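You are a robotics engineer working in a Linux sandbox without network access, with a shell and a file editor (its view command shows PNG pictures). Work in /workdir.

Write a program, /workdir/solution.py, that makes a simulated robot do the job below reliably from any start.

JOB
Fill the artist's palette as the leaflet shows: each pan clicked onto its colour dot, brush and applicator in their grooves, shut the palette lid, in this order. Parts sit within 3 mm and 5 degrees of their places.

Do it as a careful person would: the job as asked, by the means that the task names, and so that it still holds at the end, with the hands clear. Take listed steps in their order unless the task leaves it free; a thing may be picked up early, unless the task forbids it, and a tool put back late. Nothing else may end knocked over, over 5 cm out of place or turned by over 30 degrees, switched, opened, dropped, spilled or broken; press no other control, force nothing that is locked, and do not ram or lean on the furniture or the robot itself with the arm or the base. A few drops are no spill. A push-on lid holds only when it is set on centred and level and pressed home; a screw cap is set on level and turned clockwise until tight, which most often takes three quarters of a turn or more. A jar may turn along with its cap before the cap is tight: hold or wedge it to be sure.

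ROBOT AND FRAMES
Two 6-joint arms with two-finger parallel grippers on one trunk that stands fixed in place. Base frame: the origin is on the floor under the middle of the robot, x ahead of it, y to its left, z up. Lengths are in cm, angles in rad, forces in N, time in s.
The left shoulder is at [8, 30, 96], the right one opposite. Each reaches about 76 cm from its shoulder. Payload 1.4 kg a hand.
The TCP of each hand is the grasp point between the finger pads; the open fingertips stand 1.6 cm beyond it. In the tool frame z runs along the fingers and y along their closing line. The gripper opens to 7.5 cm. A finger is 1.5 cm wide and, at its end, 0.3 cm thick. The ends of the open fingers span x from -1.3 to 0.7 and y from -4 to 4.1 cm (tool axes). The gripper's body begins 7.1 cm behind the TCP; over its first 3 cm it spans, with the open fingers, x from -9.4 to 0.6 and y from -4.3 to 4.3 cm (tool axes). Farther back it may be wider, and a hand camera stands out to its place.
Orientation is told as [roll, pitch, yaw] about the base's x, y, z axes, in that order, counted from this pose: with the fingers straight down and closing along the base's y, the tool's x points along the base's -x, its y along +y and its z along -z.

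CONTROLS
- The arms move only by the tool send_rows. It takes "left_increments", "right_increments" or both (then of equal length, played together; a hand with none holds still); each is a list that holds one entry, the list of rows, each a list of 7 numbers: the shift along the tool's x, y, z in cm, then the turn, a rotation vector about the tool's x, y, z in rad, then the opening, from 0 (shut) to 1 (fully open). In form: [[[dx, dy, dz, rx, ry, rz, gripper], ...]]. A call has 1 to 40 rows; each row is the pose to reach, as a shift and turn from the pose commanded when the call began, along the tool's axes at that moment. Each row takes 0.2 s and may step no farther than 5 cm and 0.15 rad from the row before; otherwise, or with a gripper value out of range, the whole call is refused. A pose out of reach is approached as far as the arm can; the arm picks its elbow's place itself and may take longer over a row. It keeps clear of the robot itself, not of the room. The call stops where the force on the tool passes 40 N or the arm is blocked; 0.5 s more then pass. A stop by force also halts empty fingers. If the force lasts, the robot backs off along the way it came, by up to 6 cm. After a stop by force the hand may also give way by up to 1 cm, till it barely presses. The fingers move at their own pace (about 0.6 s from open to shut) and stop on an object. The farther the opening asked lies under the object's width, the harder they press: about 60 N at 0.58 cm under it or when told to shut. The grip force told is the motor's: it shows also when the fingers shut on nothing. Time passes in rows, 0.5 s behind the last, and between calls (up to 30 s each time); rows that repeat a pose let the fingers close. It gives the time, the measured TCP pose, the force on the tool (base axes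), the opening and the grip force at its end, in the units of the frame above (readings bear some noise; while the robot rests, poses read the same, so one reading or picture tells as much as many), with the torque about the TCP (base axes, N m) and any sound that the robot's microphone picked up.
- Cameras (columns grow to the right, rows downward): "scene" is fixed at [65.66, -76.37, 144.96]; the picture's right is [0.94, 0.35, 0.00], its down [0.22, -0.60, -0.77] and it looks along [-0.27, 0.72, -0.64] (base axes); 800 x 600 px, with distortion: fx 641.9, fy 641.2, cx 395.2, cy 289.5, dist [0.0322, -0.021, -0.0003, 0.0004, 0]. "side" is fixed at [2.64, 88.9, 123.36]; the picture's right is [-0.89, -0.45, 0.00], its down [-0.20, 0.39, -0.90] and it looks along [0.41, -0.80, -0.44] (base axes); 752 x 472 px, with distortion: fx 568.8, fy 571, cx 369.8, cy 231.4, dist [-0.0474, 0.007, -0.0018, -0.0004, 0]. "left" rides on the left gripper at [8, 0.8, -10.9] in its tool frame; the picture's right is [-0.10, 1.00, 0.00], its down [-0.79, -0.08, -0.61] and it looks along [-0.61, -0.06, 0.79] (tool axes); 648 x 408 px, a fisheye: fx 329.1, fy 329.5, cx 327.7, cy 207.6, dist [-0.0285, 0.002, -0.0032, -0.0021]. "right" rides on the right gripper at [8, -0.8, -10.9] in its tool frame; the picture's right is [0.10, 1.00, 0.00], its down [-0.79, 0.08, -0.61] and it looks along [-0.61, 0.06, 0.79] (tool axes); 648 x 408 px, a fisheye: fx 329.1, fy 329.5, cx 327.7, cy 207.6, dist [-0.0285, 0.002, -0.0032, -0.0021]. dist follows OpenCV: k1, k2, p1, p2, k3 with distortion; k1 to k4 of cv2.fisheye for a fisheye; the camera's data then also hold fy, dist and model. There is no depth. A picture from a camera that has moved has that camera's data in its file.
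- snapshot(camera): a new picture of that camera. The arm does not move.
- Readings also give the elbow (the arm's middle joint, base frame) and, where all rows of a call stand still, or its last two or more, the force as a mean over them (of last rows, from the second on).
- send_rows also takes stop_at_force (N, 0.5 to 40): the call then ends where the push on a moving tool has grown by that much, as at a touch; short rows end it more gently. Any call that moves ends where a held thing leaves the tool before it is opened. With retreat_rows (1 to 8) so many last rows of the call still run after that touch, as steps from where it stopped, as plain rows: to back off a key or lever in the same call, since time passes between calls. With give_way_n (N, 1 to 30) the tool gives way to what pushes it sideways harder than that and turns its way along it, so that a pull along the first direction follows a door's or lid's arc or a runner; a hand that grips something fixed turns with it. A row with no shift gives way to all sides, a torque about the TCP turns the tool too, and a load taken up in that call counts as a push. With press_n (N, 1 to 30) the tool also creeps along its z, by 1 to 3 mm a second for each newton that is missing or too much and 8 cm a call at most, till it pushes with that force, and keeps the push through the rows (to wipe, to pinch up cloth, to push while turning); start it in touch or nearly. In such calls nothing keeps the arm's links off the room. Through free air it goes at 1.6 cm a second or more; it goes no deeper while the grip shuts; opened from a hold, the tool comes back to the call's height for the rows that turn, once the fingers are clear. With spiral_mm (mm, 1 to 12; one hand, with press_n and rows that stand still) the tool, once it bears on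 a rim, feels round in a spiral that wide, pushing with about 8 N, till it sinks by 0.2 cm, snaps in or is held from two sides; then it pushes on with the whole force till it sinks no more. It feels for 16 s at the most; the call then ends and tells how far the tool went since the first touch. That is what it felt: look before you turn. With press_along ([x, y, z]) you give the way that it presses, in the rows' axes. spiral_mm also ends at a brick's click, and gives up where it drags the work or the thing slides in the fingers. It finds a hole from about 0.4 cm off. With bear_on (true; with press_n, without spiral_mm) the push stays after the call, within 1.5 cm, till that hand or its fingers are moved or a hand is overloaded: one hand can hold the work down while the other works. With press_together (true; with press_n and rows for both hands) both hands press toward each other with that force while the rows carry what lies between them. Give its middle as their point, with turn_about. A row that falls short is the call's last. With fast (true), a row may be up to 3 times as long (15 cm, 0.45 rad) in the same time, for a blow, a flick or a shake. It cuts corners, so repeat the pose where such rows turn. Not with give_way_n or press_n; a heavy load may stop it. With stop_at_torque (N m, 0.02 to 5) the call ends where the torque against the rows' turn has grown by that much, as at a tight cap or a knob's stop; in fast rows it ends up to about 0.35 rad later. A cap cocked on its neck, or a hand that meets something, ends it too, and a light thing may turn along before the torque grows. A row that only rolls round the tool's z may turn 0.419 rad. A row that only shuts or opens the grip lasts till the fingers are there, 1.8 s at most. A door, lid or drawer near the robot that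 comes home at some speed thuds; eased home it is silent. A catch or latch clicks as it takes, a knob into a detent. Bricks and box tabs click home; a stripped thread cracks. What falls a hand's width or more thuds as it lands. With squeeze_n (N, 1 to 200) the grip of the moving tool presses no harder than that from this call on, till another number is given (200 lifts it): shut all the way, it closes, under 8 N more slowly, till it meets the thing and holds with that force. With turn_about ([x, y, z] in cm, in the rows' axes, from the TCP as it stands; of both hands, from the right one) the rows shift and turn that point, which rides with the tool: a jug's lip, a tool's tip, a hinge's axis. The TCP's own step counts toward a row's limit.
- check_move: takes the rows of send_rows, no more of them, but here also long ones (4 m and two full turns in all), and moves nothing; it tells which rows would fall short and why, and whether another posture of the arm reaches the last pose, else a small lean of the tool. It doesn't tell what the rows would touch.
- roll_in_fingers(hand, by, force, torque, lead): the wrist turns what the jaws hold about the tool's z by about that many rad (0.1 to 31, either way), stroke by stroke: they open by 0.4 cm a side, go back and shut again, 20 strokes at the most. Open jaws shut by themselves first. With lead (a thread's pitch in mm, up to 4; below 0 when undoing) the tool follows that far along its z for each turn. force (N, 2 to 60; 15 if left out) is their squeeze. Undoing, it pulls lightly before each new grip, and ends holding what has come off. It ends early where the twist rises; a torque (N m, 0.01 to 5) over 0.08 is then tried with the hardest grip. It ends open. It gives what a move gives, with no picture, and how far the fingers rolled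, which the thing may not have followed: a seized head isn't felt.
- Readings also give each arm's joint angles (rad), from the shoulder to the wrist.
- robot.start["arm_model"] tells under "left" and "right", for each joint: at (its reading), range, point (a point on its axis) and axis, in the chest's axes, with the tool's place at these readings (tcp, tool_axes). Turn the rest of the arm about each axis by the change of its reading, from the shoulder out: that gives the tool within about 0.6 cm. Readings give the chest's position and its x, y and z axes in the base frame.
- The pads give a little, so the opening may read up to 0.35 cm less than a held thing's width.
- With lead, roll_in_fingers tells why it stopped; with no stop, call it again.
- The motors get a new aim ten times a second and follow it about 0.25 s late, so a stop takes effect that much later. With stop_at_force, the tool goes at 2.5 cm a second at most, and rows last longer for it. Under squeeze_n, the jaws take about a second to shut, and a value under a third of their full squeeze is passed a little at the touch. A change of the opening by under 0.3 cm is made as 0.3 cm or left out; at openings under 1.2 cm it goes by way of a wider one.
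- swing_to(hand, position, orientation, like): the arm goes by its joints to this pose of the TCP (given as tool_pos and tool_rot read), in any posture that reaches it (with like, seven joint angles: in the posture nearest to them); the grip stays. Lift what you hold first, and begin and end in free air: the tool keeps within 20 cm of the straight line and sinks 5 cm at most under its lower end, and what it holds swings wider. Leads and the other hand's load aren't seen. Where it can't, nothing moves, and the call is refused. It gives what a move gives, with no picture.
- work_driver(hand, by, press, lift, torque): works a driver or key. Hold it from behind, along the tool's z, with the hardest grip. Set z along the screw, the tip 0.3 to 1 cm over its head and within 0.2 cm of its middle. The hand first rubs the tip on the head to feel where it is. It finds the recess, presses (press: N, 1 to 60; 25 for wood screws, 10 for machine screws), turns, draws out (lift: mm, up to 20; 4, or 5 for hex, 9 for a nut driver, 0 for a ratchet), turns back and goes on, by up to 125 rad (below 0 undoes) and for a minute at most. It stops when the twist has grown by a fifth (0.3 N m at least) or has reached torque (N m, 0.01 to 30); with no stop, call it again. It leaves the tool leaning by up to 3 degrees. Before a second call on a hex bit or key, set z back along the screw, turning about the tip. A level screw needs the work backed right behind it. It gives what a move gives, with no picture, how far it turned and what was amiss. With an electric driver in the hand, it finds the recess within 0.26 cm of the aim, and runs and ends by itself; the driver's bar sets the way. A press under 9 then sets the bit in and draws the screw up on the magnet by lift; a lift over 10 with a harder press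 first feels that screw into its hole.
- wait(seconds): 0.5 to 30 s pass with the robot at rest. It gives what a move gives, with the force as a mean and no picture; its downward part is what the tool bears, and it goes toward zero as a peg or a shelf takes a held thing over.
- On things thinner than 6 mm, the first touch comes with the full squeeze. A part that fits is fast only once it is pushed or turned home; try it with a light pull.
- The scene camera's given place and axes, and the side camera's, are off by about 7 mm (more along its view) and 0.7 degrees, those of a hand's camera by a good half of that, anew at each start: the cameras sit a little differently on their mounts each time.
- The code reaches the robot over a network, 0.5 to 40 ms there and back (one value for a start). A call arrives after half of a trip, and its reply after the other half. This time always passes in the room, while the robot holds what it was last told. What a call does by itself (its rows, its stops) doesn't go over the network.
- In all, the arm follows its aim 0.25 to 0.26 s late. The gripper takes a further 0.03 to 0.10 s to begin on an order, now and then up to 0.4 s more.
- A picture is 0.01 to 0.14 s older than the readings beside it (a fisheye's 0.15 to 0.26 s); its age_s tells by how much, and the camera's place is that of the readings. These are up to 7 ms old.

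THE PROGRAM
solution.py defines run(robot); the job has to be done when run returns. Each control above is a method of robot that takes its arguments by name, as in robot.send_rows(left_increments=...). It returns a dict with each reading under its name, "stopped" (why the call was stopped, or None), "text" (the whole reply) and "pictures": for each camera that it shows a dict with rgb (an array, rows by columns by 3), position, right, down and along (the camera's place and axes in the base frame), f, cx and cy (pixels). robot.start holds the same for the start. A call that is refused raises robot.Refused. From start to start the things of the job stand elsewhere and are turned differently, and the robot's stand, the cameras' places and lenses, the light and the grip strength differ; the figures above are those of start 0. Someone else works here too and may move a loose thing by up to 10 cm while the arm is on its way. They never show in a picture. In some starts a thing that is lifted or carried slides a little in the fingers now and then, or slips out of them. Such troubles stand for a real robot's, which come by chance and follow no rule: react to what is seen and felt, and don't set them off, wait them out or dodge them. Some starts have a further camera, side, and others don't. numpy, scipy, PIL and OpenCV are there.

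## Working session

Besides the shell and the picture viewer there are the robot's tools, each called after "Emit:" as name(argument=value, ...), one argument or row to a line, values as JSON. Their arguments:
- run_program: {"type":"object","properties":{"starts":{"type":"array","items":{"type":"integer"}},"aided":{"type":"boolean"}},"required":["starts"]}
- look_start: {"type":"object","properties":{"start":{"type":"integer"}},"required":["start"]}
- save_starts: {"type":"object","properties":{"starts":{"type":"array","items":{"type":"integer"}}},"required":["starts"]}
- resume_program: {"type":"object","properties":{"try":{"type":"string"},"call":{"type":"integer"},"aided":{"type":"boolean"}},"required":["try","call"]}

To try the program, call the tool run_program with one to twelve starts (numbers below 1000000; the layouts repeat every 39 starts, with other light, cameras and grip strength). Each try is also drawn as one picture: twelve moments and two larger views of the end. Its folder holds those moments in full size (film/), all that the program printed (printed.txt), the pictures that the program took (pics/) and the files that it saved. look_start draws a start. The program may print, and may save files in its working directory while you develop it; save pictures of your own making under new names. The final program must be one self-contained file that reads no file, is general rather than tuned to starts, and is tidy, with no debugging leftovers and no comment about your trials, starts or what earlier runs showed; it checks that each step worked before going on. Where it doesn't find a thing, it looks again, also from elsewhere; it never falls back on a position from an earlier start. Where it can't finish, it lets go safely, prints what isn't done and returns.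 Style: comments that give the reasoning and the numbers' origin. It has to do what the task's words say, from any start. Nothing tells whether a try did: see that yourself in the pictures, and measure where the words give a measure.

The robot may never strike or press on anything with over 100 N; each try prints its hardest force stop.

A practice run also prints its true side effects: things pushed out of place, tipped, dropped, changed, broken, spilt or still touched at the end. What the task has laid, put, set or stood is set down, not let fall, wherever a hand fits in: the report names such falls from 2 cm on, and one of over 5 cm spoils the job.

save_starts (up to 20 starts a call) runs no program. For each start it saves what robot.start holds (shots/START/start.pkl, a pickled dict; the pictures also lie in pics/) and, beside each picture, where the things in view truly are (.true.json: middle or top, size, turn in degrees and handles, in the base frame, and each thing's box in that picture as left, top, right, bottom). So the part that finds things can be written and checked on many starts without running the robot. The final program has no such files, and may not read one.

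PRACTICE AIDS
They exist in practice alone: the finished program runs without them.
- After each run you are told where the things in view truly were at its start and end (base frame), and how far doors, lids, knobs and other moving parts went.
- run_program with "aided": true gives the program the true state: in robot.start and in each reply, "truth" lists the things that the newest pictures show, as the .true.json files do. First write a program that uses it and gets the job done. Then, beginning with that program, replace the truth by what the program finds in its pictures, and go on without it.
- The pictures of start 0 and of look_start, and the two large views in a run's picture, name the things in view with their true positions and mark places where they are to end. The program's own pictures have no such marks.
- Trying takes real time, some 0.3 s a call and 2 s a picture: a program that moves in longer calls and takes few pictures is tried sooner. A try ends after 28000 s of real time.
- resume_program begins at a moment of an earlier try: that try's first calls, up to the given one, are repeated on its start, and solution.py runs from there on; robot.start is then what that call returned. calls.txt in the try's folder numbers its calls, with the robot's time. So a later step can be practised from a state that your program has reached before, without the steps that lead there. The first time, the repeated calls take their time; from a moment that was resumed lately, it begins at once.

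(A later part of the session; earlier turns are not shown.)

```bash
cd /workdir && cat w/src/d_arm.py
```

```text
# ------------------------------------------------------------------------ arms

# A pose is x, y, z of the point between the fingertips, then yaw, tilt and roll.
# With yaw along the arm's heading, tilt leans the fingers outward, which lengthens
# the reach; the closing line stays level as long as roll is zero.
TIP = np.array([0.0, 0.0, 1.6])
POSE_WEIGHTS = np.array([1, 1, 1, 25, 25, 25])     # about how far a rad moves the wrist
FULL_OPENING = 7.5
# The joints stick by up to half a degree. Those that a descent does not turn are
# swung this far before each stop, so that they always stick on the same side.
SWING = np.array([0.016, 0, 0, 0, 0.016, 0.016])
STIFFNESS = np.array([8000, 7500, 7500, 1200, 1200, 1000])     # N cm per rad, from pushes on the table


def pose_axes(poses):
    return rot(2, poses[..., 3]) @ rot(1, -poses[..., 4]) @ FINGERS_DOWN @ rot(2, poses[..., 5])


def raised(pose, height):
    return pose + np.multiply.outer(height, [0, 0, 1, 0, 0, 0])


def span(a, b):
    return np.linalg.norm((b - a) * POSE_WEIGHTS, axis=-1)


def line(a, b, step):
    """Poses from a (left out) to b, at most step apart."""
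    return np.linspace(a, b, 1 + max(1, int(np.ceil(span(a, b) / step - 1e-6))))[1:]


def weight_moments(q):
    """The moments (N m) of the arm's own weight about joints 2 to 5, for rough link masses."""
    a, b, c = link_pitches(q)
    hand = rot(1, c) @ rot(0, q[..., 4]) @ rot(2, q[..., 5]) @ (np.array([-4, 0, -11]) - WRIST)
    wrist = 1.15 * WRIST_LINK * np.sin(c) + 0.75 * hand[..., 0]
    elbow = wrist + 2.11 * FOREARM * np.sin(b)
    return 0.0981 * np.stack([elbow + 3.25 * UPPER_ARM * np.sin(a), elbow, wrist, -0.75 * hand[..., 1] * np.cos(c)], -1)


class Calibration:
    """Where an arm's hand and camera truly are for given joint readings."""

    # The unknowns and their spread: joint offsets, the base's shift and lean,
    # the camera's shift and turn on its mount, and the sag per N m of joints 2 to 5.
    SPREAD = np.r_[[0.05] * 6, 2, 2, 2, 0.008, 0.02, [0.4] * 3, [0.007] * 3, 0.001, 0.002, 0.005, 0.01]
    USUAL_SAG = np.array([0.0007, 0, 0.01, 0.021])

    def __init__(self, side, origin):
        self.base = BASES[side] - origin
        sign = 1 if side == "left" else -1          # the mount is as the robot's description gives it
        along = unit(np.array([-0.609, -0.06 * sign, 0.791]))
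        right = unit(np.cross(along, [1, 0.098 * sign, 0]))
        self.nominal = np.array([8.01, 0.8 * sign, -10.97]), np.stack([right, np.cross(along, right), along], 1)
        self.x = np.zeros(len(self.SPREAD))
        self.fixes = []                 # joint readings, camera place and axes, weights
        self.tips = None                # a picture, and the open fingertips' pixels in it

    def sag(self, q):
        return np.insert(weight_moments(q) * (self.USUAL_SAG + self.x[17:]), [0, 4], 0, axis=-1)

    def stand(self):
        return self.base + self.x[6:9], turn_matrix(np.r_[self.x[9:11], 0])

    def mount(self):
        """The camera's place and axes in tool axes."""
        return self.nominal[0] + self.x[11:14], turn_matrix(self.x[14:17]) @ self.nominal[1]

    def tool(self, q):
        base, lean = self.stand()
        tcp, axes = forward(q + self.x[:6] + self.sag(q + self.x[:6]))
        return base + tcp @ lean.T, lean @ axes

    def camera(self, q):
        (tcp, axes), (place, turn) = self.tool(q), self.mount()
        return tcp + axes @ place, axes @ turn

    def eyes(self, poses):
        """Where the camera is at these poses."""
        return poses[..., :3] + pose_axes(poses) @ (self.mount()[0] - TIP)

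    def joints(self, poses):
        """The joint readings at which the hand truly has these poses."""
        base, lean = self.stand()
        axes = pose_axes(poses)
        q = inverse((poses[..., :3] - axes @ TIP - base) @ lean, lean.T @ axes)
        return q - self.sag(q) - self.x[:6]

    def add(self, q, view, covariance):
        """Take in where a picture of the palette put the camera, and fit all anew."""
        # Play in the gears leaves 0.3 mm and 0.001 rad that no model explains.
        covariance = covariance + np.diag(np.repeat([0.03, 0.001], 3) ** 2)
        self.fixes.append((q, view.position, view.axes, np.linalg.inv(np.linalg.cholesky(covariance))))
        self.fit()

    def fit(self):
        q, positions, axes, weights = (np.array(a) for a in zip(*self.fixes))

        def misses(scaled):
            self.x = scaled * self.SPREAD
            position, turn = self.camera(q)
            errors = np.c_[positions - position, turn_vector(axes @ turn.transpose(0, 2, 1))]
            tips = []
            if self.tips:
                tips = View(self.tips[0], *self.mount()).project(fingertips(FULL_OPENING)) - self.tips[1]
            return np.r_[np.einsum("nij,nj->ni", weights, errors).ravel(), np.ravel(tips), scaled]

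        self.x = least_squares(misses, self.x / self.SPREAD, loss="soft_l1", f_scale=2, x_scale="jac").x * self.SPREAD


class Arm:
    """Moves one arm to true poses, and keeps track of what it was last told."""

    def __init__(self, robot, side):
        self.robot, self.side = robot, side
        self.model = None               # set once the palette is found
        self.pose = None                # the pose last aimed at
        self.opening = FULL_OPENING
        self.load = np.zeros((0, 3))    # the corners of what it holds, in tool axes
        self.lag = np.zeros(6)          # how far the joints stop short after a slow descent
        self.heard = []
        self.in_step = True             # whether the command below is exactly the robot's
        self.cast = np.ones(3)          # its camera's colour cast
        self.read(robot.start)
        self.command = forward(self.q)

    def read(self, reply):
        axes = Rotation.from_euler("xyz", reply[self.side + "_tool_rot"]).as_matrix() @ FINGERS_DOWN
        self.q = inverse(reply[self.side + "_tool_pos"] - BASES[self.side], axes)
        self.gap = reply[self.side + "_opening"]
        self.heard.append(str(reply.get("heard", "")))
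        dev_reply(self, reply)  #dev

    def actual(self):
        """The pose last aimed at, with the position and yaw that the joints have truly reached."""
        tcp, axes = self.model.tool(self.q)
        turned = turn_vector(axes @ pose_axes(self.pose).T)[2]
        return np.r_[tcp + axes @ TIP, self.pose[3] + turned, self.pose[4:]]

    def swing(self, tcp, axes):
        """Go to a reading given outright, which also makes the command known exactly."""
        angles = Rotation.from_matrix(axes @ FINGERS_DOWN).as_euler("xyz")
        self.read(self.robot.swing_to(hand=self.side, position=(tcp + BASES[self.side]).tolist(),
                                      orientation=angles.tolist()))
        self.command, self.in_step = (tcp, axes), True

    def send(self, joints, **options):
        """Play rows of joint angles. A stop leaves the hand where the robot has put it."""
        path = np.concatenate([inverse(*self.command)[None], joints])
        tcp, axes = forward(path)
        # Split what is longer than a row may be: 5 cm and 0.15 rad, less a reserve.
        sizes = np.maximum(np.linalg.norm(np.diff(tcp, axis=0), axis=1) / 4,
                           np.linalg.norm(turn_vector(axes[:-1].transpose(0, 2, 1) @ axes[1:]), axis=1) / 0.125)
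        joints = np.concatenate([np.linspace(a, b, 2 + int(size))[1:] for a, b, size in zip(path, path[1:], sizes)])
        # Twenty rows turn by less than pi, so the rows' rotation vectors stay continuous.
        for chunk in np.array_split(joints, 1 + (len(joints) - 1) // 20):
            (tcp, axes), (last_tcp, last_axes) = forward(chunk), self.command
            rows = np.c_[(tcp - last_tcp) @ last_axes, turn_vector(last_axes.T @ axes),
                         np.full(len(chunk), min(1, self.opening / FULL_OPENING))]
            reply = self.robot.send_rows(**{self.side + "_increments": [rows.tolist()]}, **options)
            self.read(reply)
            self.command = tcp[-1], axes[-1]
            trouble = reply["stopped"] or next((reply[key] for key in reply if "out of reach" in key), None)
            if trouble:
                self.command, self.in_step = forward(self.q), False
                raise Setback(f"the {self.side} arm did not get there: {trouble}")

    def move(self, poses, **options):
        self.send(self.model.joints(np.array(poses)) + self.lag, **options)
        self.pose = poses[-1]

    def grip(self, opening, squeeze=25):
        """Open or shut; a row that does nothing else lasts till the fingers are there."""
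        self.opening = opening
        self.send(inverse(*self.command)[None], squeeze_n=squeeze)

    def settle(self, pose, way=(), rise=1.2, tolerance=np.inf, lever=0.0):
        """Come down slowly on a pose, after these poses, and hop till it is met within tolerance.

        Friction stops the joints some millimetres short, but by the same amount
        each time if they arrive in the same way, so the shortfall is added on.
        An error in yaw counts as it shows at this lever from the fingertips.
        """
        aim = self.model.joints(pose)
        for _ in range(5):
            steps = int(np.ceil(rise / 0.25))
            descent = self.model.joints(raised(pose, rise * np.r_[[1] * 5, np.linspace(1, 0, steps + 1)[1:], 0, 0]))
            descent[:5] -= np.outer([0.5, 1, 1, 0.6, 0.25], SWING)
            before = list(way) if len(way) else line(self.pose, raised(pose, rise), 1.5)
            self.send(np.r_[self.model.joints(np.array(before)), descent] + self.lag)
            self.pose, way = pose, ()
            shortfall = np.clip(aim - self.q, -0.015, 0.015)
            self.lag = np.clip(self.lag + shortfall, -0.03, 0.03)
            dev(f"  settle err {(self.actual() - pose)[:4] * [1, 1, 1, 57.3]} lag {np.degrees(self.lag)}", 2)  #dev
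            if np.linalg.norm((self.actual() - pose)[:4] * [1, 1, 0.6, lever]) < tolerance:
                break

    def push(self, force):
        """Press straight down, by 3 N a row, and ease off again. The joints act as springs."""
        rest = inverse(*self.command)
        tcp, axes = forward(rest + 1e-4 * np.eye(7, 6, -1))
        heights = (tcp + axes @ TIP)[:, 2]
        full = rest - force * (heights[1:] - heights[0]) / 1e-4 / STIFFNESS
        steps = int(np.ceil(force / 3))
        self.send(np.r_[np.linspace(rest, full, steps + 1)[1:], [full, full], np.linspace(full, rest, steps // 2 + 2)])

    def view(self, picture, q, gap):
        """A picture of this arm's camera, placed by the calibration, with the hand masked."""
        picture = balanced(picture, self.cast)
        in_hand = View(picture, *self.model.mount())
        # Until the fingertips are located, the mount's error shifts them by some 15 pixels.
        for piece in [*finger_pieces(gap), RAIL]:
            in_hand.hide(piece, 5 if self.model.tips else 16)
        return View(picture, *self.model.camera(q), in_hand.hidden)

    def look(self):
        picture = self.robot.snapshot(camera=self.side)["pictures"][self.side]
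        dev_picture(self, picture)  #dev
        # A held part's face shows right up to the pads, so the mask keeps back from them.
        return self.view(picture, self.q, self.gap + (0.9 if len(self.load) else 0))
```

```bash
cd /workdir && cat w/src/e_plan.py
```

```text
# -------------------------------------------------------------------- planning

TRAVEL_Z = 2.5      # fingertips over the palette; what slips out from there falls under 3.5 cm
TIP_HEIGHT = 0.5    # over a part's underside, so that it enters its well while still held
BEAM = (-30, -44, 0), (16, 44, 87)      # corners, in the base frame, of what carries the arms
CAGE = 5.5          # the opening with which the fingers straddle the lid's edge
RAKE_GAP = 0.8      # between the finger and the part as it comes down behind it
TILTS = np.radians(np.arange(-27, 52, 3))


def hand_spheres(opening):
    """Middles (tool axes) and radii of spheres that cover the hand, with a margin."""
    spheres = []
    for z in (1.6, 0.9, 0.0, -1.2, -2.9, -4.0, -5.0):
        slant, thick = (np.interp(-z, -FINGER[:, 0], FINGER[:, i]) for i in (1, 2))
        radius = min(0.6, 0.08 + 0.2 * (1.6 - z))
        edge = TIP_CORNER if z == 1.6 else 0.65
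        for x, y in ((slant, 0.3), ((slant + edge) / 2, thick / 2), (edge, thick)):
            spheres += [(x, side * (opening / 2 + y), z, radius) for side in (-1, 1)]
    spheres += [(x, y, -7.7, 1.8) for x in (-8.4, -5.8, -3.0, -0.4) for y in (-3.7, -1.2, 1.2, 3.7)]    # rail
    spheres += [(-4.4, 0, z, 3.7) for z in (-11.5, -14.0, -16.6)]                                      # motors
    spheres += [(1.5, 0, -12.0, 2.4), (5.0, 0, -12.0, 2.4), (8.8, -0.8, -12.0, 2.3), (8.8, 0.8, -12.0, 2.3)]
    return np.array(spheres)[:, :3], np.array(spheres)[:, 3]


def box(low, high, origin=0.0, axes=np.eye(3)):
    """A box between two corners, which are given in these axes from this origin."""
    low, high = np.array(low, float), np.array(high, float)
    return origin + axes @ (low + high) / 2, axes, (high - low) / 2


def box_distance(points, middle, axes, half):
    d = np.abs((points - middle) @ axes) - half
    return np.linalg.norm(np.maximum(d, 0), axis=-1) + np.minimum(d.max(-1), 0)


def guard_room(side, q):
    """Room to the beam as the robot reckons it, which stops any row that leaves none.

    It goes by the readings, takes the fingers as open, and the rail's ends as 1.2 cm wider.
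    """
    tcp, axes = forward(q)
    near = tcp[:, 0] < 26
    middles, radii = hand_spheres(FULL_OPENING)
    points = BASES[side] + tcp[near, None] + middles @ axes[near].transpose(0, 2, 1)
    room = np.full(len(q), np.inf)
    room[near] = (box_distance(points, *box(*BEAM)) - radii - 1.2 * (middles[:, 0] < -8)).min(-1) - 0.2
    return room


def lid_box(angle):
    return box((-LID_LENGTH, -LID_WIDTH / 2, 0), (0, LID_WIDTH / 2, LID_THICKNESS), HINGE, rot(1, angle))


def leaflet_box(foot, edge):
    """The leaflet, from the x of its foot and the y of its right edge; it may stand turned by 3 degrees."""
    return box((-0.3, 0, 0), (12, 44, 31), np.array([foot, edge, TABLE_Z]), rot(2, 0.04) @ rot(1, LEAFLET_LEAN))


def arm_boxes(arm, pose):
    """Boxes round a hand at a pose and round its three links, with 2 cm to spare."""
    q, axes = arm.model.joints(pose) + arm.model.x[:6], pose_axes(pose)
    boxes = [box((-11.5, -6.5, -22), (12.5, 6.5, 0), pose[:3], axes)]
    joint = pose[:3] + axes @ (WRIST - TIP)
    for pitch, length in zip(link_pitches(q)[::-1], (WRIST_LINK, FOREARM, UPPER_ARM)):
        axes = rot(2, q[0]) @ rot(1, pitch)
        boxes.append(box((-6, -6, -length), (6, 6, 0), joint, axes))
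        joint = joint - length * axes[:, 2]
    return boxes


def hidden_by(obstacle, eye, points):
    middle, axes, half = obstacle
    start, rays = (eye - middle) @ axes, (points - eye) @ axes + 1e-9
    ends = np.stack([(-half - start) / rays, (half - start) / rays])
    return ends.min(0).max(-1) < np.minimum(ends.max(0).min(-1), 1)


class Room:
    """What the arms must keep clear of, and ways round it."""

    def __init__(self, origin, parts, arms):
        self.parts, self.arms = parts, arms
        self.lid = LID_OPEN
        self.helper, self.stroke = None, None           # the arm that bears the lid, and its poses on the way down
        self.random = np.random.default_rng(0)
        self.leaflet = leaflet_box(12, -10)             # room for it to spare, until it is located
        self.whim = 0.0                                 # after setbacks, chance has a say in which grip is best
        self.beam = box(*BEAM, -origin)
        self.boxes = [self.beam, box((FIXTURE[0], FIXTURE[2], -9), (FIXTURE[1], FIXTURE[3], 0)),
                      box((-40, TABLE[3], -9), (50, 90, 12))]               # things on the next table
        self.boxes += [box((-5, -5, -10), (6, 5, 7), base - origin) for base in BASES.values()]

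    def with_lid(self, angle, helper=None, stroke=None):
        """The same room as it would be with the lid at this angle."""
        room = copy(self)
        room.lid, room.helper, room.stroke = angle, helper, stroke
        return room

    def opened(self):
        return self if self.lid > LID_WIDE else self.with_lid(LID_OPEN)

    def free_arms(self):
        return [arm for arm in self.arms if arm is not self.helper]

    def hides(self, eye, points):
        return hidden_by(self.leaflet, eye, points) | hidden_by(self.beam, eye, points)

    def clearance(self, arm, poses, opening, skip=None):
        """How far the arm stays from everything at each pose; -9 where it can't take the pose."""
        q = arm.model.joints(poses)
        reached = np.all((q > JOINT_LOW + 0.02) & (q < JOINT_HIGH - 0.04), -1)
        result = np.full(reached.shape, -9.0)
        if not reached.any():
            return result
        guarded = guard_room(arm.side, q[reached])
        q, poses = q[reached] + arm.model.x[:6], poses[reached]
        middles, radii = hand_spheres(opening)
        middles = np.concatenate([middles, arm.load, [WRIST]]) - TIP
        points = poses[:, None, :3] + middles @ pose_axes(poses).transpose(0, 2, 1)
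        # The wrist link and the forearm's front half, back from the wrist.
        _, forearm, link = (np.stack([np.sin(p) * np.cos(q[:, 0]), np.sin(p) * np.sin(q[:, 0]), np.cos(p)], -1)
                            for p in link_pitches(q))
        links = [points[:, -1] - a * link - b * forearm for a, b in ((3.7, 0), (7.4, 0), (7.4, 4), (7.4, 8), (7.4, 12))]
        points = np.concatenate([points[:, :-1], np.stack(links, 1)], 1)
        radii = np.r_[radii, np.zeros(len(arm.load)), [4.0] * len(links)]
        distance = points[..., 2] - TABLE_Z
        other_arm = [] if self.helper in (None, arm) else arm_boxes(self.helper, self.stroke[-1])
        for obstacle in self.boxes + other_arm + [self.leaflet, lid_box(self.lid)]:
            distance = np.minimum(distance, box_distance(points, *obstacle))
        low = points[..., 2] - radii < 3
        for part in self.parts:
            if part.place is not None and part is not skip:
                beside = distance_to(part.kind.body, part.place, points[low])
                over = points[low][:, 2] - part.place[2] - part.kind.height
                gap = np.hypot(np.maximum(beside, 0), np.maximum(over, 0)) + np.minimum(np.maximum(beside, over), 0)
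                distance[low] = np.minimum(distance[low], gap)
        result[reached] = np.minimum((distance - radii).min(-1), guarded)
        return result

    def facing(self, arm, poses):
        """The same poses, with their angles counted so that the wrist turns the short way."""
        offset = poses[..., :2] - arm.model.stand()[0][:2]
        heading = np.arctan2(offset[..., 1], offset[..., 0])
        poses = np.array(poses)
        poses[..., 3] = heading + wrap(poses[..., 3] - heading)
        poses[..., 5] = poses[..., 3] - heading - wrap(poses[..., 3] - poses[..., 5] - heading)
        return poses

    def way(self, arm, goal, margin=0.9):
        """Rows of poses from the arm's pose to a goal: straight, else by two random trees that meet."""
        ends = np.array([arm.pose, goal])

        def room(poses):
            # A new calibration or a stop may leave the arm's own pose just outside its limits.
            return np.maximum(self.clearance(arm, poses, arm.opening), np.where(span(ends[0], poses) < 3, -0.5, -9))

        end_room = np.maximum(room(ends), -0.5) - 0.15

        def free(a, b):
            poses = line(a, b, 1.2)
            needed = np.minimum(margin, np.min(end_room + 0.1 * span(poses[:, None], ends), 1))
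            return np.all(room(poses) >= needed)

        path = list(ends) if free(*ends) else self.grow_trees(arm, ends, free)
        rows = []
        while len(path) > 1:
            ahead = next(i for i in range(len(path) - 1, 0, -1) if i == 1 or free(path[0], path[i]))
            # The arm trails its command by a row and more, so it goes slowly where it is tight
            # and pauses at corners.
            poses = line(path[0], path[ahead], 0.5)
            progress = np.cumsum(0.5 / np.clip(1.2 + room(poses), 1.2, 3.0))
            rows += [*poses[np.flatnonzero(np.diff(np.ceil(progress)))], poses[-1], poses[-1]]
            path = path[ahead:]
        return rows

    def grow_trees(self, arm, ends, free):
        trees = [[[end]] for end in ends]               # each node is the path from the root to it
        low, high = ends.min(0), ends.max(0)
        for count in range(3000):
            # Stay close at first, and low with a load.
            wider = np.array([1, 1, 0.05 if len(arm.load) else 0.6, 0.06, 0.02, 0]) * min(25, 5 + count / 20)
            wider[2] += max(0, count - 600) / 100
            target = self.random.uniform(low - wider * [1, 1, 0, 1, 1, 1], high + wider)
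            for index in (count % 2, 1 - count % 2):
                node = min(trees[index], key=lambda path: span(path[-1], target))
                if index == count % 2:
                    target = line(node[-1], target, 12)[0]
                if not free(node[-1], target):
                    break
                trees[index].append(node + [target])
            else:
                return trees[0][-1] + trees[1][-1][-2::-1]
        raise Setback(f"the {arm.side} arm has no free way")

    def grips(self, arm, part, place, skew=0.0, short=0.0):
        """Poses that hold a part at a place, and their costs, by tilt and by turn against the part."""
        kind = part.kind
        count = 24 if kind.body.round else 4 if kind.pan else 2
        turns = np.arange(count) * 2 * np.pi / count + skew
        poses = self.facing(arm, grip_pose(kind, place, turns, TILTS[:, None], short))
        costs = np.full(poses.shape[:2], np.inf)
        at_home = place is part.home
        # Askew, the pads would jam on a blusher's short sides instead of turning it.
        for width in {kind.body.width} if skew or short else set(grip_width(kind, turns)):
            these = grip_width(kind, turns) == width
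            # In its well a part is let go with the fingertips just over the plate.
            lifts = np.array([0.1 * at_home, 1.2, max(1.2, TRAVEL_Z - place[2] - TIP_HEIGHT)])[:, None, None]
            opening = width + 0.9 if at_home else open_for(width, skew)
            room = self.clearance(arm, raised(poses[:, these], lifts), opening, part)
            costs[:, these] = np.where(room.min(0) > 0, 0.6 / (0.5 + room[1:].min(0).clip(0, 1)), np.inf)
        costs[self.hides(arm.model.eyes(poses) + 2.2 * UP, place[:3] + [-1.5, 0, 1])] = np.inf
        # Tilt lowers the camera, whose flatter view then tells less about where things are.
        costs += (TILTS[:, None] / (0.35 if at_home else 0.7)) ** 2 + 0.15 * arm.model.joints(poses)[..., 5] ** 2
        costs += self.whim * self.random.random(costs.shape)
        if kind.body.round:
            best = np.arange(len(TILTS))[:, None], costs.argmin(1)[:, None]
            return poses[best], costs[best]
        return poses, costs

    def picks(self, part, place):
        """Each free arm's grips on a part, and whether they are rough ones; None if there are none.

        A long part far out is gripped roughly by its near end. If its sides face the
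        wrong way it is gripped askew, and turns as the pads close.
        """
        skews = (0, 0.3, -0.3, 0.55, -0.55)[:3 if part.kind.pan else 5]
        for skew, short in [(0, 0)] if part.kind.body.round else product(skews, (0, 1.3)):
            grips = {arm: self.grips(arm, part, place, skew, short) for arm in self.free_arms()}
            if any(np.isfinite(costs).any() for _, costs in grips.values()):
                return grips, bool(skew or short)

    def spots(self, part):
        """Free places on the table to set a part down, those near the palette first."""
        points = grid(np.add(TABLE, [5, -20, 5, -5]), TABLE_Z, 5.0).reshape(-1, 3)
        free = ~within(FIXTURE, points, part.kind.body.length / 2 + 2.5)
        for other in self.parts:
            if other.place is not None and other is not part:
                free &= distance_to(other.kind.body, other.place, points) > part.kind.body.length / 2 + 3
        points = sorted(points[free], key=lambda p: np.linalg.norm(p - [-10, -10, 0]))[:30]
        yaws = [0] if part.kind.body.round else np.arange(8) * np.pi / 4
        return [np.r_[point, yaw] for point in points for yaw in yaws]

    def next_leg(self, part):
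        """The best next move toward a part's well: arm, pick pose, the pose that sets it down, and if that is home.

        A part is set down with the tilt and turn that it was taken with. Where that
        does not suit its well, it goes to a spot from which it can be taken anew.
        """
        def best(starts, ends):
            options = []
            for arm, (picks, pick_costs) in starts.items():
                drops, costs = ends[arm]
                index = np.unravel_index(np.argmin(pick_costs + costs), costs.shape)
                options.append(((pick_costs + costs)[index], arm, picks[index], drops[index], ends is homes))
            return min(options, key=lambda option: option[0])

        here, rough = self.picks(part, part.place) or (None, False)
        if here is None:
            return None
        opened = self.opened()
        homes = {arm: opened.grips(arm, part, part.home) for arm in self.arms}
        cost, *leg = best(here, homes)
        # If it may sit crooked in the fingers, or the lid is in the way, it goes to the table first.
        if rough or within(FIXTURE, part.place) or self is not opened:
            cost = np.inf
        # A second leg is worth it only if it makes the work at the well clearly easier.
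        detour = 1.5
        least = detour + 1 + sum(min(costs.min() for _, costs in grips.values()) for grips in (here, homes))
        for spot in self.spots(part):
            if cost <= least + 1:
                break
            retakes = {arm: opened.grips(arm, part, spot) for arm in self.arms}
            drops = retakes if self is opened else {arm: self.grips(arm, part, spot) for arm in here}
            first, *first_leg = best(here, drops)
            total = first + detour + best(retakes, homes)[0]
            if total < cost:
                cost, leg = total, first_leg
        return leg if np.isfinite(cost) else None

    def slides_free(self, part, places):
        """At which places a part would lie clear of the nest, the leaflet and the other parts."""
        points = places[..., None, :3] + put(part.kind.body.outline(0.8)[0], part.place * [0, 0, 0, 1])
        room = np.minimum(box_distance(points, *self.leaflet), box_distance(points, *self.boxes[1]))
        for other in self.parts:
            if other.place is not None and other is not part:
                room = np.minimum(room, distance_to(other.kind.body, other.place, points))
        room = room.min(-1)
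        return room >= np.minimum(0.5, room[..., :1] - 0.05)

    def rake(self, part, margin, partway):
        """Arm and poses that push a part, with a shut finger's flat side, to where it can be gripped.

        The finger may come at any slant, which reaches farther and lower than a grip does.
        With partway, a push that only brings it nearer to the palette's side will do.
        """
        starts, ways = raking_poses(part, self.random.uniform([-2.1, 0, -2.4], [2.1, 1.25, 2.4], (30000, 3)))
        lengths = np.arange(7.0)[:, None]
        pushes = {}                     # the best for each arm, direction and length
        for arm in self.free_arms():
            fit = np.flatnonzero(self.clearance(arm, starts, 0) > 0)[:600]
            poses = starts[fit, None] + lengths * np.pad(ways[fit], ((0, 0), (0, 3)))[:, None]
            shifts = np.maximum(lengths - RAKE_GAP, 0) * ways[fit, None]
            low, high = (self.clearance(arm, raised(poses, z), 0, part) for z in (0, 1.2))
            room = np.minimum.accumulate(np.where((low > 0) & self.slides_free(part, part.place[:3] + shifts),
                                                  high, -9), 1)
            worth = room.clip(0, 1) - poses[..., 4]
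            for i, length in sorted(np.argwhere(room[:, 3:] > margin) + [0, 3], key=lambda at: worth[tuple(at)]):
                direction = round(np.arctan2(ways[fit[i], 1], ways[fit[i], 0]) / 0.3)
                pushes[arm, direction, length] = arm, self.facing(arm, poses[i, :length + 1]), shifts[i, length]
        for arm, poses, shift in sorted(pushes.values(), key=lambda push: len(push[1])):
            # It must be within reach also if it stays 1 cm behind.
            if all(self.picks(part, part.place + np.r_[shift - behind * unit(shift), 0]) for behind in (1, 0)):
                return arm, poses

        def gain(push):
            side = np.array([4, FIXTURE[3] + 5] if push[0].side == "left" else [4, FIXTURE[2] - 5])
            return np.linalg.norm(part.place[:2] - side) - np.linalg.norm(part.place[:2] + push[2][:2] - side)

        push = max(pushes.values(), key=gain, default=None)
        return push[:2] if partway and push and gain(push) > 1.2 else None

    def lid_stroke(self, arms, goal):
        """Arm, angle reached and poses that take the lid as far as can be toward an angle.

        The open fingers straddle its edge, so they lead it either way and bear it
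        where it would fall. The hand keeps its direction all through a stroke.
        """
        angles = np.linspace(self.lid, goal, 2 + int(abs(goal - self.lid) / 0.06))
        count = 40000
        radius, y, yaw, tilt, roll = self.random.uniform([9, -60, -2.2, 0.2, -np.pi], [25, 40, 2.2, 1.7, np.pi],
                                                         (count, 5)).T
        # Spots that fall outside the lid are drawn in to lie just inside its edge.
        inset = self.random.uniform(1.2, 2.5, count)
        radius, y = np.minimum(radius, LID_LENGTH - inset), np.clip(y, PLATE[2] + inset, PLATE[3] - inset)
        radial, outward = -rot(1, angles)[..., 0], rot(1, angles)[..., 2]
        poses = np.zeros((count, len(angles), 6)) + np.stack([0 * y, y, 0 * y, yaw, tilt, roll], -1)[:, None]
        poses[..., :3] += HINGE * [1, 0, 1] + radius[:, None, None] * radial + LID_THICKNESS / 2 * outward
        half = CAGE / 2 * pose_axes(poses[:, 0])[..., 1]
        inside = np.minimum(LID_LENGTH - radius[:, None] - np.abs(half @ radial.T),
                            (np.minimum(y - PLATE[2], PLATE[3] - y) - np.abs(half[:, 1]))[:, None])
        straddles = (inside > 0.8) & (np.abs(half @ outward.T) > LID_THICKNESS / 2 + 0.8)
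        strokes = []
        for arm in arms:
            alive, least = np.arange(count), np.full(count, 1.0)
            for i, angle in enumerate(angles):
                alive = alive[straddles[alive, i]]
                room = self.with_lid(angle)
                least[alive] = np.minimum(least[alive], room.clearance(arm, poses[alive, i], CAGE))
                alive = alive[least[alive] > 0.3]
                drawn_back = room.clearance(arm, backed_off(poses[alive, i], 5), CAGE)
                if i == 0:
                    alive = alive[drawn_back > 0.8]
                elif (drawn_back > 0.5).any():
                    ends = alive[drawn_back > 0.5]
                    # Far from the hinge it takes least force; the arm's own side leaves room for the other.
                    best = ends[np.argmax(least[ends] + 0.03 * (radius + y * np.sign(BASES[arm.side][1]))[ends])]
                    strokes.append((i + 3 * least[best], arm, angles[i], self.facing(arm, poses[best, :i + 1])))
        return max(strokes, key=lambda stroke: stroke[0] + 2 * (stroke[2] == goal))[1:] if strokes else None


def backed_off(poses, distance):
    """Poses drawn back along the fingers."""
    return poses - distance * np.concatenate([pose_axes(poses)[..., 2], 0 * poses[..., 3:]], -1)


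def raking_poses(part, angles):
    """Poses, for these hand angles, with the lower finger's flat side behind a part; and the ways they push."""
    poses = np.pad(angles, ((0, 0), (3, 0)))
    poses = poses[np.abs(pose_axes(poses)[:, 2, 1]) < 0.87]     # under 30 degrees it would ride over the part
    axes = pose_axes(poses)
    sides = -np.sign(axes[:, 2, 1])
    ways = unit(sides[:, None] * axes[..., 1] * [1, 1, 0])
    corners = np.array([finger_pieces(0)[0 if side > 0 else 4] for side in (1, -1)])[(sides < 0).astype(int)]
    corners = (corners - TIP) @ axes.transpose(0, 2, 1)
    tips, backs = corners[:, [1, 2]], corners[:, [5, 6]]
    # The lowest corner passes 3 mm over the table; the flat side meets the part just under its top.
    poses[:, 2] = TABLE_Z + 0.3 - tips[..., 2].min(1)
    rise = TABLE_Z + part.kind.height - 0.2 - poses[:, 2, None, None] - tips[..., 2:]
    touch = np.mean(tips + np.clip(rise / (backs - tips)[..., 2:], 0, 1) * (backs - tips), 1)
    behind = np.max(-ways @ (put(part.kind.body.outline()[0], part.place) - part.place[:3]).T, 1) + RAKE_GAP
    poses[:, :2] = (part.place[:3] - behind[:, None] * ways - touch)[:, :2]
    return poses, ways


def open_for(width, skew):
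    """The opening with which the fingers come down round a part: 8 mm of room a side."""
    return width + 1.6 + 2.7 * abs(skew)


def grip_width(kind, turn):
    return np.where(np.abs(np.sin(turn)) > 0.7, kind.body.length, kind.body.width)


def grip_pose(kind, place, turn, tilt, short):
    """The pose that holds a part short of its centre of weight, with the lowest corner at TIP_HEIGHT."""
    yaw, tilt = np.broadcast_arrays(place[3] + turn, tilt)
    centre = put(np.array([-1.0 if kind is BRUSH else 0, 0, 0]), place)
    # Tilted, the fingertip's edge bears only near its lower corner.
    ahead = np.clip(tilt, -0.3, 0.3) * np.cos(tilt) - short
    z = centre[2] + TIP_HEIGHT + TIP_CORNER * np.abs(np.sin(tilt))
    return np.stack([centre[0] + ahead * np.cos(yaw), centre[1] + ahead * np.sin(yaw), z, yaw, tilt, 0 * z], -1)
```

```bash
cd /workdir && sed -n 1,300p w/src/f_job.py
```

```text
# --------------------------------------------------------------------- the job

# The palette may stand anywhere on the table before the robot; this is the middle of the search.
SEARCH_MIDDLE, SEARCH_REACH = np.array([45.0, 15.0, 75.4]), 22
CALIBRATION_VIEWS = 10
BAND_CONTRAST = 8   # grey levels; a stick's band shows 20 to 40, the bare groove next to none
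HOVER = 0.3         # of a held part's underside over the palette while it is lined up


class Job:
    def __init__(self, robot):
        self.robot = robot
        self.parts = [Part(*entry) for entry in LEAFLET]
        self.arms = [Arm(robot, side) for side in BASES]
        self.room = None
        self.working = None             # the arm that is out of its parking place
        self.fixed_cameras = {}         # name: place, axes and colour cast
        self.lost_at = None             # where the hand was at the last setback
        self.troubled = False           # whether a setback has yet to be cleared up
        self.shut = False

    # ---- getting ready

    def prepare(self):
        for arm in self.arms:
            tcp, axes = arm.command
            arm.send(inverse(np.r_[tcp[:2], 7.0], axes)[None])      # as high as the hands start, over everything
            arm.swing(*self.parking(arm))
        origin = self.find_palette()
        dev(f"origin {origin}")  #dev
        self.room = Room(origin, self.parts, self.arms)
        for arm in self.arms:
            arm.model = Calibration(arm.side, origin)
            arm.pose = self.parking_pose(arm)
        views = [view for arm in self.arms for view in self.calibrate(arm)]
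        self.adopt_fixed_cameras(origin)
        leaflet = locate_leaflet(views, self.parts)
        if leaflet:
            self.room.leaflet = leaflet_box(*leaflet)
        self.search(self.parts, views + self.fixed_views())

    @staticmethod
    def parking(arm):
        """High up and turned outward, clear of the other arm and of the scene camera's view."""
        heading = rot(2, 0.85 if arm.side == "left" else -0.85)
        return heading @ [24.0, 0, 4.0], heading @ FINGERS_DOWN

    def parking_pose(self, arm):
        tcp, axes = self.parking(arm)
        return np.r_[arm.model.base + tcp + axes @ TIP, np.arctan2(tcp[1], tcp[0]), 0, 0]

    def use(self, arm):
        """Park the arm that was at work, if it is not this one."""
        if self.working not in (None, arm):
            self.working.move(self.room.way(self.working, self.parking_pose(self.working)))
        self.working = arm

    def find_palette(self):
        """The palette's origin in the base frame, to a centimetre or two."""
        def pictures():
            fixed = [name for name in ("scene", "side") if name in self.robot.start["pictures"]]
            for name in fixed:
                yield self.robot.start["pictures"][name]
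                yield self.robot.snapshot(camera=name)["pictures"][name]
            for arm, inward in zip(self.arms, (-1, 1)):
                for heading in (0.3, 0.8):
                    arm.swing(rot(2, inward * heading) @ [20, 0, 6.0], rot(2, inward * heading) @ FINGERS_DOWN)
                    picture = self.robot.snapshot(camera=arm.side)["pictures"][arm.side]
                    arm.swing(*self.parking(arm))
                    yield picture

        for picture in pictures():
            view, score = search_palette(as_told(picture, SEARCH_MIDDLE), self.parts, SEARCH_REACH, [0], [0])
            dev(f"palette score {score:.2f}")  #dev
            if score > 0.55:
                return picture["position"] - view.position
        raise Setback("no camera shows the palette")

    def adopt_fixed_cameras(self, origin):
        """Place the fixed cameras that show the palette by it, which takes out most of their error."""
        for name in ("scene", "side"):
            if name in self.robot.start["pictures"]:
                picture = self.robot.snapshot(camera=name)["pictures"][name]
                view, score = search_palette(as_told(picture, origin), self.parts, 4, [0], [0])
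                if score > 0.5:
                    self.fixed_cameras[name] = view.position, view.axes, colour_cast(view)

    def fixed_views(self):
        return [View(balanced(self.robot.snapshot(camera=name)["pictures"][name], cast), position, axes)
                for name, (position, axes, cast) in self.fixed_cameras.items()]

    def lookouts(self, arm, targets, margin):
        """Random free poses, and how sharply the hand's camera would show the targets from each."""
        radius, heading, z, turn, tilt = self.room.random.uniform(
            [18, -1.5, 4, -1.6, -0.35], [60, 1.5, 20, 1.6, 0.7], (4000, 5)).T
        base = arm.model.stand()[0]
        poses = np.stack([base[0] + radius * np.cos(heading), base[1] + radius * np.sin(heading), z,
                          heading + turn, tilt, 0 * z], -1)
        poses = poses[within(TABLE, poses, 3)]
        poses = poses[self.room.clearance(arm, poses, FULL_OPENING) > margin]
        blank = arm.view(self.robot.start["pictures"][arm.side], arm.q, FULL_OPENING)
        views = (View(blank.picture, *arm.model.camera(q), blank.hidden) for q in arm.model.joints(poses))
        return poses, np.array([self.sharpness(view, targets) for view in views])

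    def sharpness(self, view, points):
        """Pixels per cm with which a view shows points; the lid's frame and pane halve their worth."""
        shown = view.shows(view.project(points)) & (unit(view.position - points)[:, 2] > 0.4)
        shown &= ~self.room.hides(view.position, points)
        return shown * sharpness(view, points) / (1 + hidden_by(lid_box(self.room.lid), view.position, points))

    def look_from(self, arm, pose, margin=0.9):
        """The view from a pose; None if no way leads there."""
        self.use(arm)
        arm.opening = FULL_OPENING
        try:
            way = self.room.way(arm, raised(pose, 1.2), margin)
        except Setback:
            return None
        arm.settle(pose, way)
        return arm.look()

    def sight_palette(self, view, spread=(0.15, 0.003), reaches=(4, 3, 2, 2)):
        """The view as the palette's edges correct it, and its fix; a wider search if they aren't in place."""
        fixed, step, covariance, share = fit_palette(view, self.parts, np.array(spread), reaches)
        if share < 0.65:
            dev(f"  share {share:.2f}, searching")  #dev
            found, _ = search_palette(view, self.parts, 5, (-1.5, 0, 1.5), np.radians([-6, -3, 0, 3, 6]))
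            found = fit_palette(found, self.parts, np.array([1, 0.06]), (10, 8, 5, 3, 2))[0]
            fixed, step, covariance, share = fit_palette(found, self.parts, np.array([1, 0.06]), (3, 2, 2))
            view = found
        dev(f"  palette share {share:.2f}", 2)  #dev
        return (fixed, (view.moved(step), covariance)) if share >= 0.65 else (None, None)

    def calibrate(self, arm):
        """Look at the palette in very different postures. Gives the views, for the search for parts."""
        wells = np.array([part.home[:3] for part in self.parts])
        poses, sharp = self.lookouts(arm, wells, 2.5)
        worth = np.minimum(sharp, 9).mean(1)
        poses = poses[worth > 0.6 * np.sort(worth)[-20]]
        postures = arm.model.joints(poses) * [2, 1.5, 1.5, 1, 1, 0.6]
        novelty = np.full(len(poses), 9.0)
        taken = []
        for _ in range(3 * CALIBRATION_VIEWS):
            # The first moves may be off by 4 cm, so they keep that far from everything.
            margin = max(1.5, 5.0 - 1.2 * len(arm.model.fixes))
            room = self.room.clearance(arm, poses, FULL_OPENING)
            best = np.argmax(np.where(room > margin, novelty, 0) + 0.01 * room - 0.3 * np.abs(poses[:, 4]) * (not taken))
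            novelty = np.minimum(novelty, np.linalg.norm(postures - postures[best], axis=1))
            view = self.look_from(arm, poses[best], margin)
            if view is None:
                continue
            taken.append((view.picture, arm.q, arm.gap))
            _, fix = self.sight_palette(view, (0.5, 0.03), (8, 5, 3, 2, 2))
            if fix:
                dev(f"  cal {arm.side} {poses[best]} off {fix[0].position - view.position} {np.degrees(turn_vector(fix[0].axes @ view.axes.T))}")  #dev
                arm.model.add(arm.q, *fix)
            if len(arm.model.fixes) == CALIBRATION_VIEWS:
                break
        else:
            raise Setback(f"the {arm.side} camera does not show the palette clearly")
        tips = locate_fingertips([View(picture, *arm.model.mount()) for picture, _, _ in taken], FULL_OPENING)
        if tips is None:
            raise Setback(f"the {arm.side} camera does not show the fingertips")
        arm.model.tips = taken[0][0], tips
        arm.model.fit()
        dev_model(arm)  #dev
        arm.cast = np.median([colour_cast(arm.view(*shot)) for shot in taken], 0)
        return [arm.view(*shot) for shot in taken]

    # ---- finding parts

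    def sightings(self, view, area=TABLE, strays=()):
        """The loose parts that a view shows on the table, and the strays among them on the palette."""
        found = find_parts(view, [part for part in self.parts if not part.done], area)
        if strays:
            found += find_parts(view, strays, FIXTURE, on_palette=True)
        for sighting in found:
            # The fixed cameras are placed to 7 mm only, so a hand's camera has the better word.
            sighting.quality *= 1 if view.picture["model"] == "fisheye" else 0.45
        return [s for s in found if not self.room.hides(view.position, s.place[:3] + UP)
                and all(distance_to(p.kind.body, p.home, s.place) > -0.6 for p in self.parts
                        if p.done and p.kind is s.kind and mismatch(s.tone, p, s.shade) < 3.5)]

    def note(self, sightings, last_places, wanted):
        """Update the parts' places. One that isn't wanted is moved only on the word of a good sighting."""
        named = name_sightings(sightings, last_places)
        for part, sighting in named.items():
            if part in wanted or sighting.quality > 5:
                part.place = sighting.place
        return named

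    def search(self, wanted, views, near=None):
        """Find these parts: in the given views, then from wherever most of the unseen table shows."""
        cells = grid(np.add(TABLE, [2, -9, 2, -2]), TABLE_Z + 1, 3.0).reshape(-1, 3)
        unseen = np.ones(len(cells))
        if near is not None:
            apart = np.linalg.norm((cells - near[:3])[:, :2], axis=1)
            unseen = 0.02 + np.exp(-0.5 * (apart / 8) ** 2) + 5 * (apart < 3)
        last_places = {part: part.place for part in self.parts if not part.done}
        strays = wanted if near is not None and within(FIXTURE, near, 12) else ()
        found, options = [], None

        def chance(sharp):
            return np.clip((sharp - 2.5) / 5, 0, 0.7)

        for looks in range(16):
            for view in views:
                found += self.sightings(view, strays=strays)
                unseen *= 1 - chance(self.sharpness(view, cells)) * (view.picture["model"] == "fisheye")
            named = self.note(found, last_places, wanted)
            missing = [part for part in wanted if part not in named or named[part].quality < 3.5 - 0.5 * looks]
            dev(f"search: missing {[(p.name, p in named) for p in missing]} unseen {unseen.sum():.0f}")  #dev
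            if not missing:
                break
            if looks == 0:
                for part in missing:
                    if part in named:       # glimpsed: a closer look is due
                        unseen += 10 * (np.linalg.norm(cells - part.place[:3], axis=1) < 3)
                options = {arm: self.lookouts(arm, cells, 1.5) for arm in self.room.free_arms()}
            gains = {arm: chance(sharp) @ unseen * (1.2 if arm is self.working else 1)
                     for arm, (_, sharp) in options.items()}
            arm = max(gains, key=lambda a: gains[a].max())
            poses, sharp = options[arm]
            views = list(filter(None, [self.look_from(arm, poses[gains[arm].argmax()])]))
            sharp[gains[arm].argmax()] = 0
            if looks % 5 == 1:
                views += self.fixed_views()
        for part in wanted:
            if part not in named:
                part.place = None
        dev_parts(self)  #dev

    def spot(self, arm, part):
        """Look for a part under the hand, and farther if it is gone. Gives how far off it lay."""
        view, before = arm.look(), part.place
        x, y = before[:2]
        last_places = {other: other.place for other in self.parts if not other.done}
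        # Whatever has been put beside it is noted too, so that the fingers keep clear of it.
        found = self.sightings(view, (x - 9, x + 9, y - 9, y + 9))
        found += filter(None, [confirm(view, part, before, expected=True)])
        if part not in self.note(found, last_places, [part]):
            dev(f"  spot: {part.name} not there")  #dev
            self.search([part], [view], before)
            return np.inf
        period = 2 * np.pi if part.kind is BRUSH else np.pi
        part.place[3] = before[3] + (0 if part.kind.body.round else wrap(part.place[3] - before[3], period))
        dev(f"  spot moved {part.place - before} {dev_truth(part, part.place)}", 1 + (np.linalg.norm(part.place - before) < 0.5))  #dev
        return np.linalg.norm((part.place - before) * [1, 1, 0, part.kind.lever])

    # ---- moving parts

    def attempt(self, what, step):
        """Clear up after the last setback, then take a step. Gives whether it went well."""
        try:
            self.recover()
            step()
            return True
        except (Setback, self.robot.Refused) as setback:
            print(f"{what}: {setback}")
            dev(f"SETBACK {what}: {setback}")  #dev
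            self.troubled = True
            return False

    def fill_palette(self):
        """All pans, then the brush, then the applicator. A pan that fails gets a second turn after the others."""
        pans, sticks = self.parts[:-2], self.parts[-2:]
        for pan in pans * 2:
            self.fill(pan)
        for _ in range(3):
            for stick in sticks:
                if all(part.done for part in self.parts[:self.parts.index(stick)]):
                    self.fill(stick)
            if not all(part.done for part in self.parts):
                break
            if self.attempt("last look", lambda: self.inspect(sticks)):
                return
        raise Setback("the palette is not full")

    def fill(self, part):
        """Bring one part into its well, starting over from where it lies after each setback."""
        setbacks = 0
        for _ in range(30):
            if part.done or setbacks == 6:
                break
            self.room.whim = 0.7 * setbacks
            setbacks += not self.attempt(part.name, lambda: self.advance(part))

    def inspect(self, sticks):
        """No snap holds the sticks, so see that they still lie in their grooves."""
        arm = self.working
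        poses, sharp = self.lookouts(arm, np.array([stick.home[:3] for stick in sticks]), 2)
        view = self.look_from(arm, poses[sharp.min(1).argmax()]) or arm.look()
        view = self.sight_palette(view)[0] or view
        for stick in sticks:
            place, contrast = slide_stick(view, stick, stick.home, 2.0)
            dev(f"inspect {stick.name} {place - stick.home} {contrast:.1f}")  #dev
            if contrast < BAND_CONTRAST or np.linalg.norm(place - stick.home) > 0.6:
                stick.done, stick.place, self.lost_at = False, None, stick.home
                raise Setback(f"the {stick.name} does not show in its groove")
```

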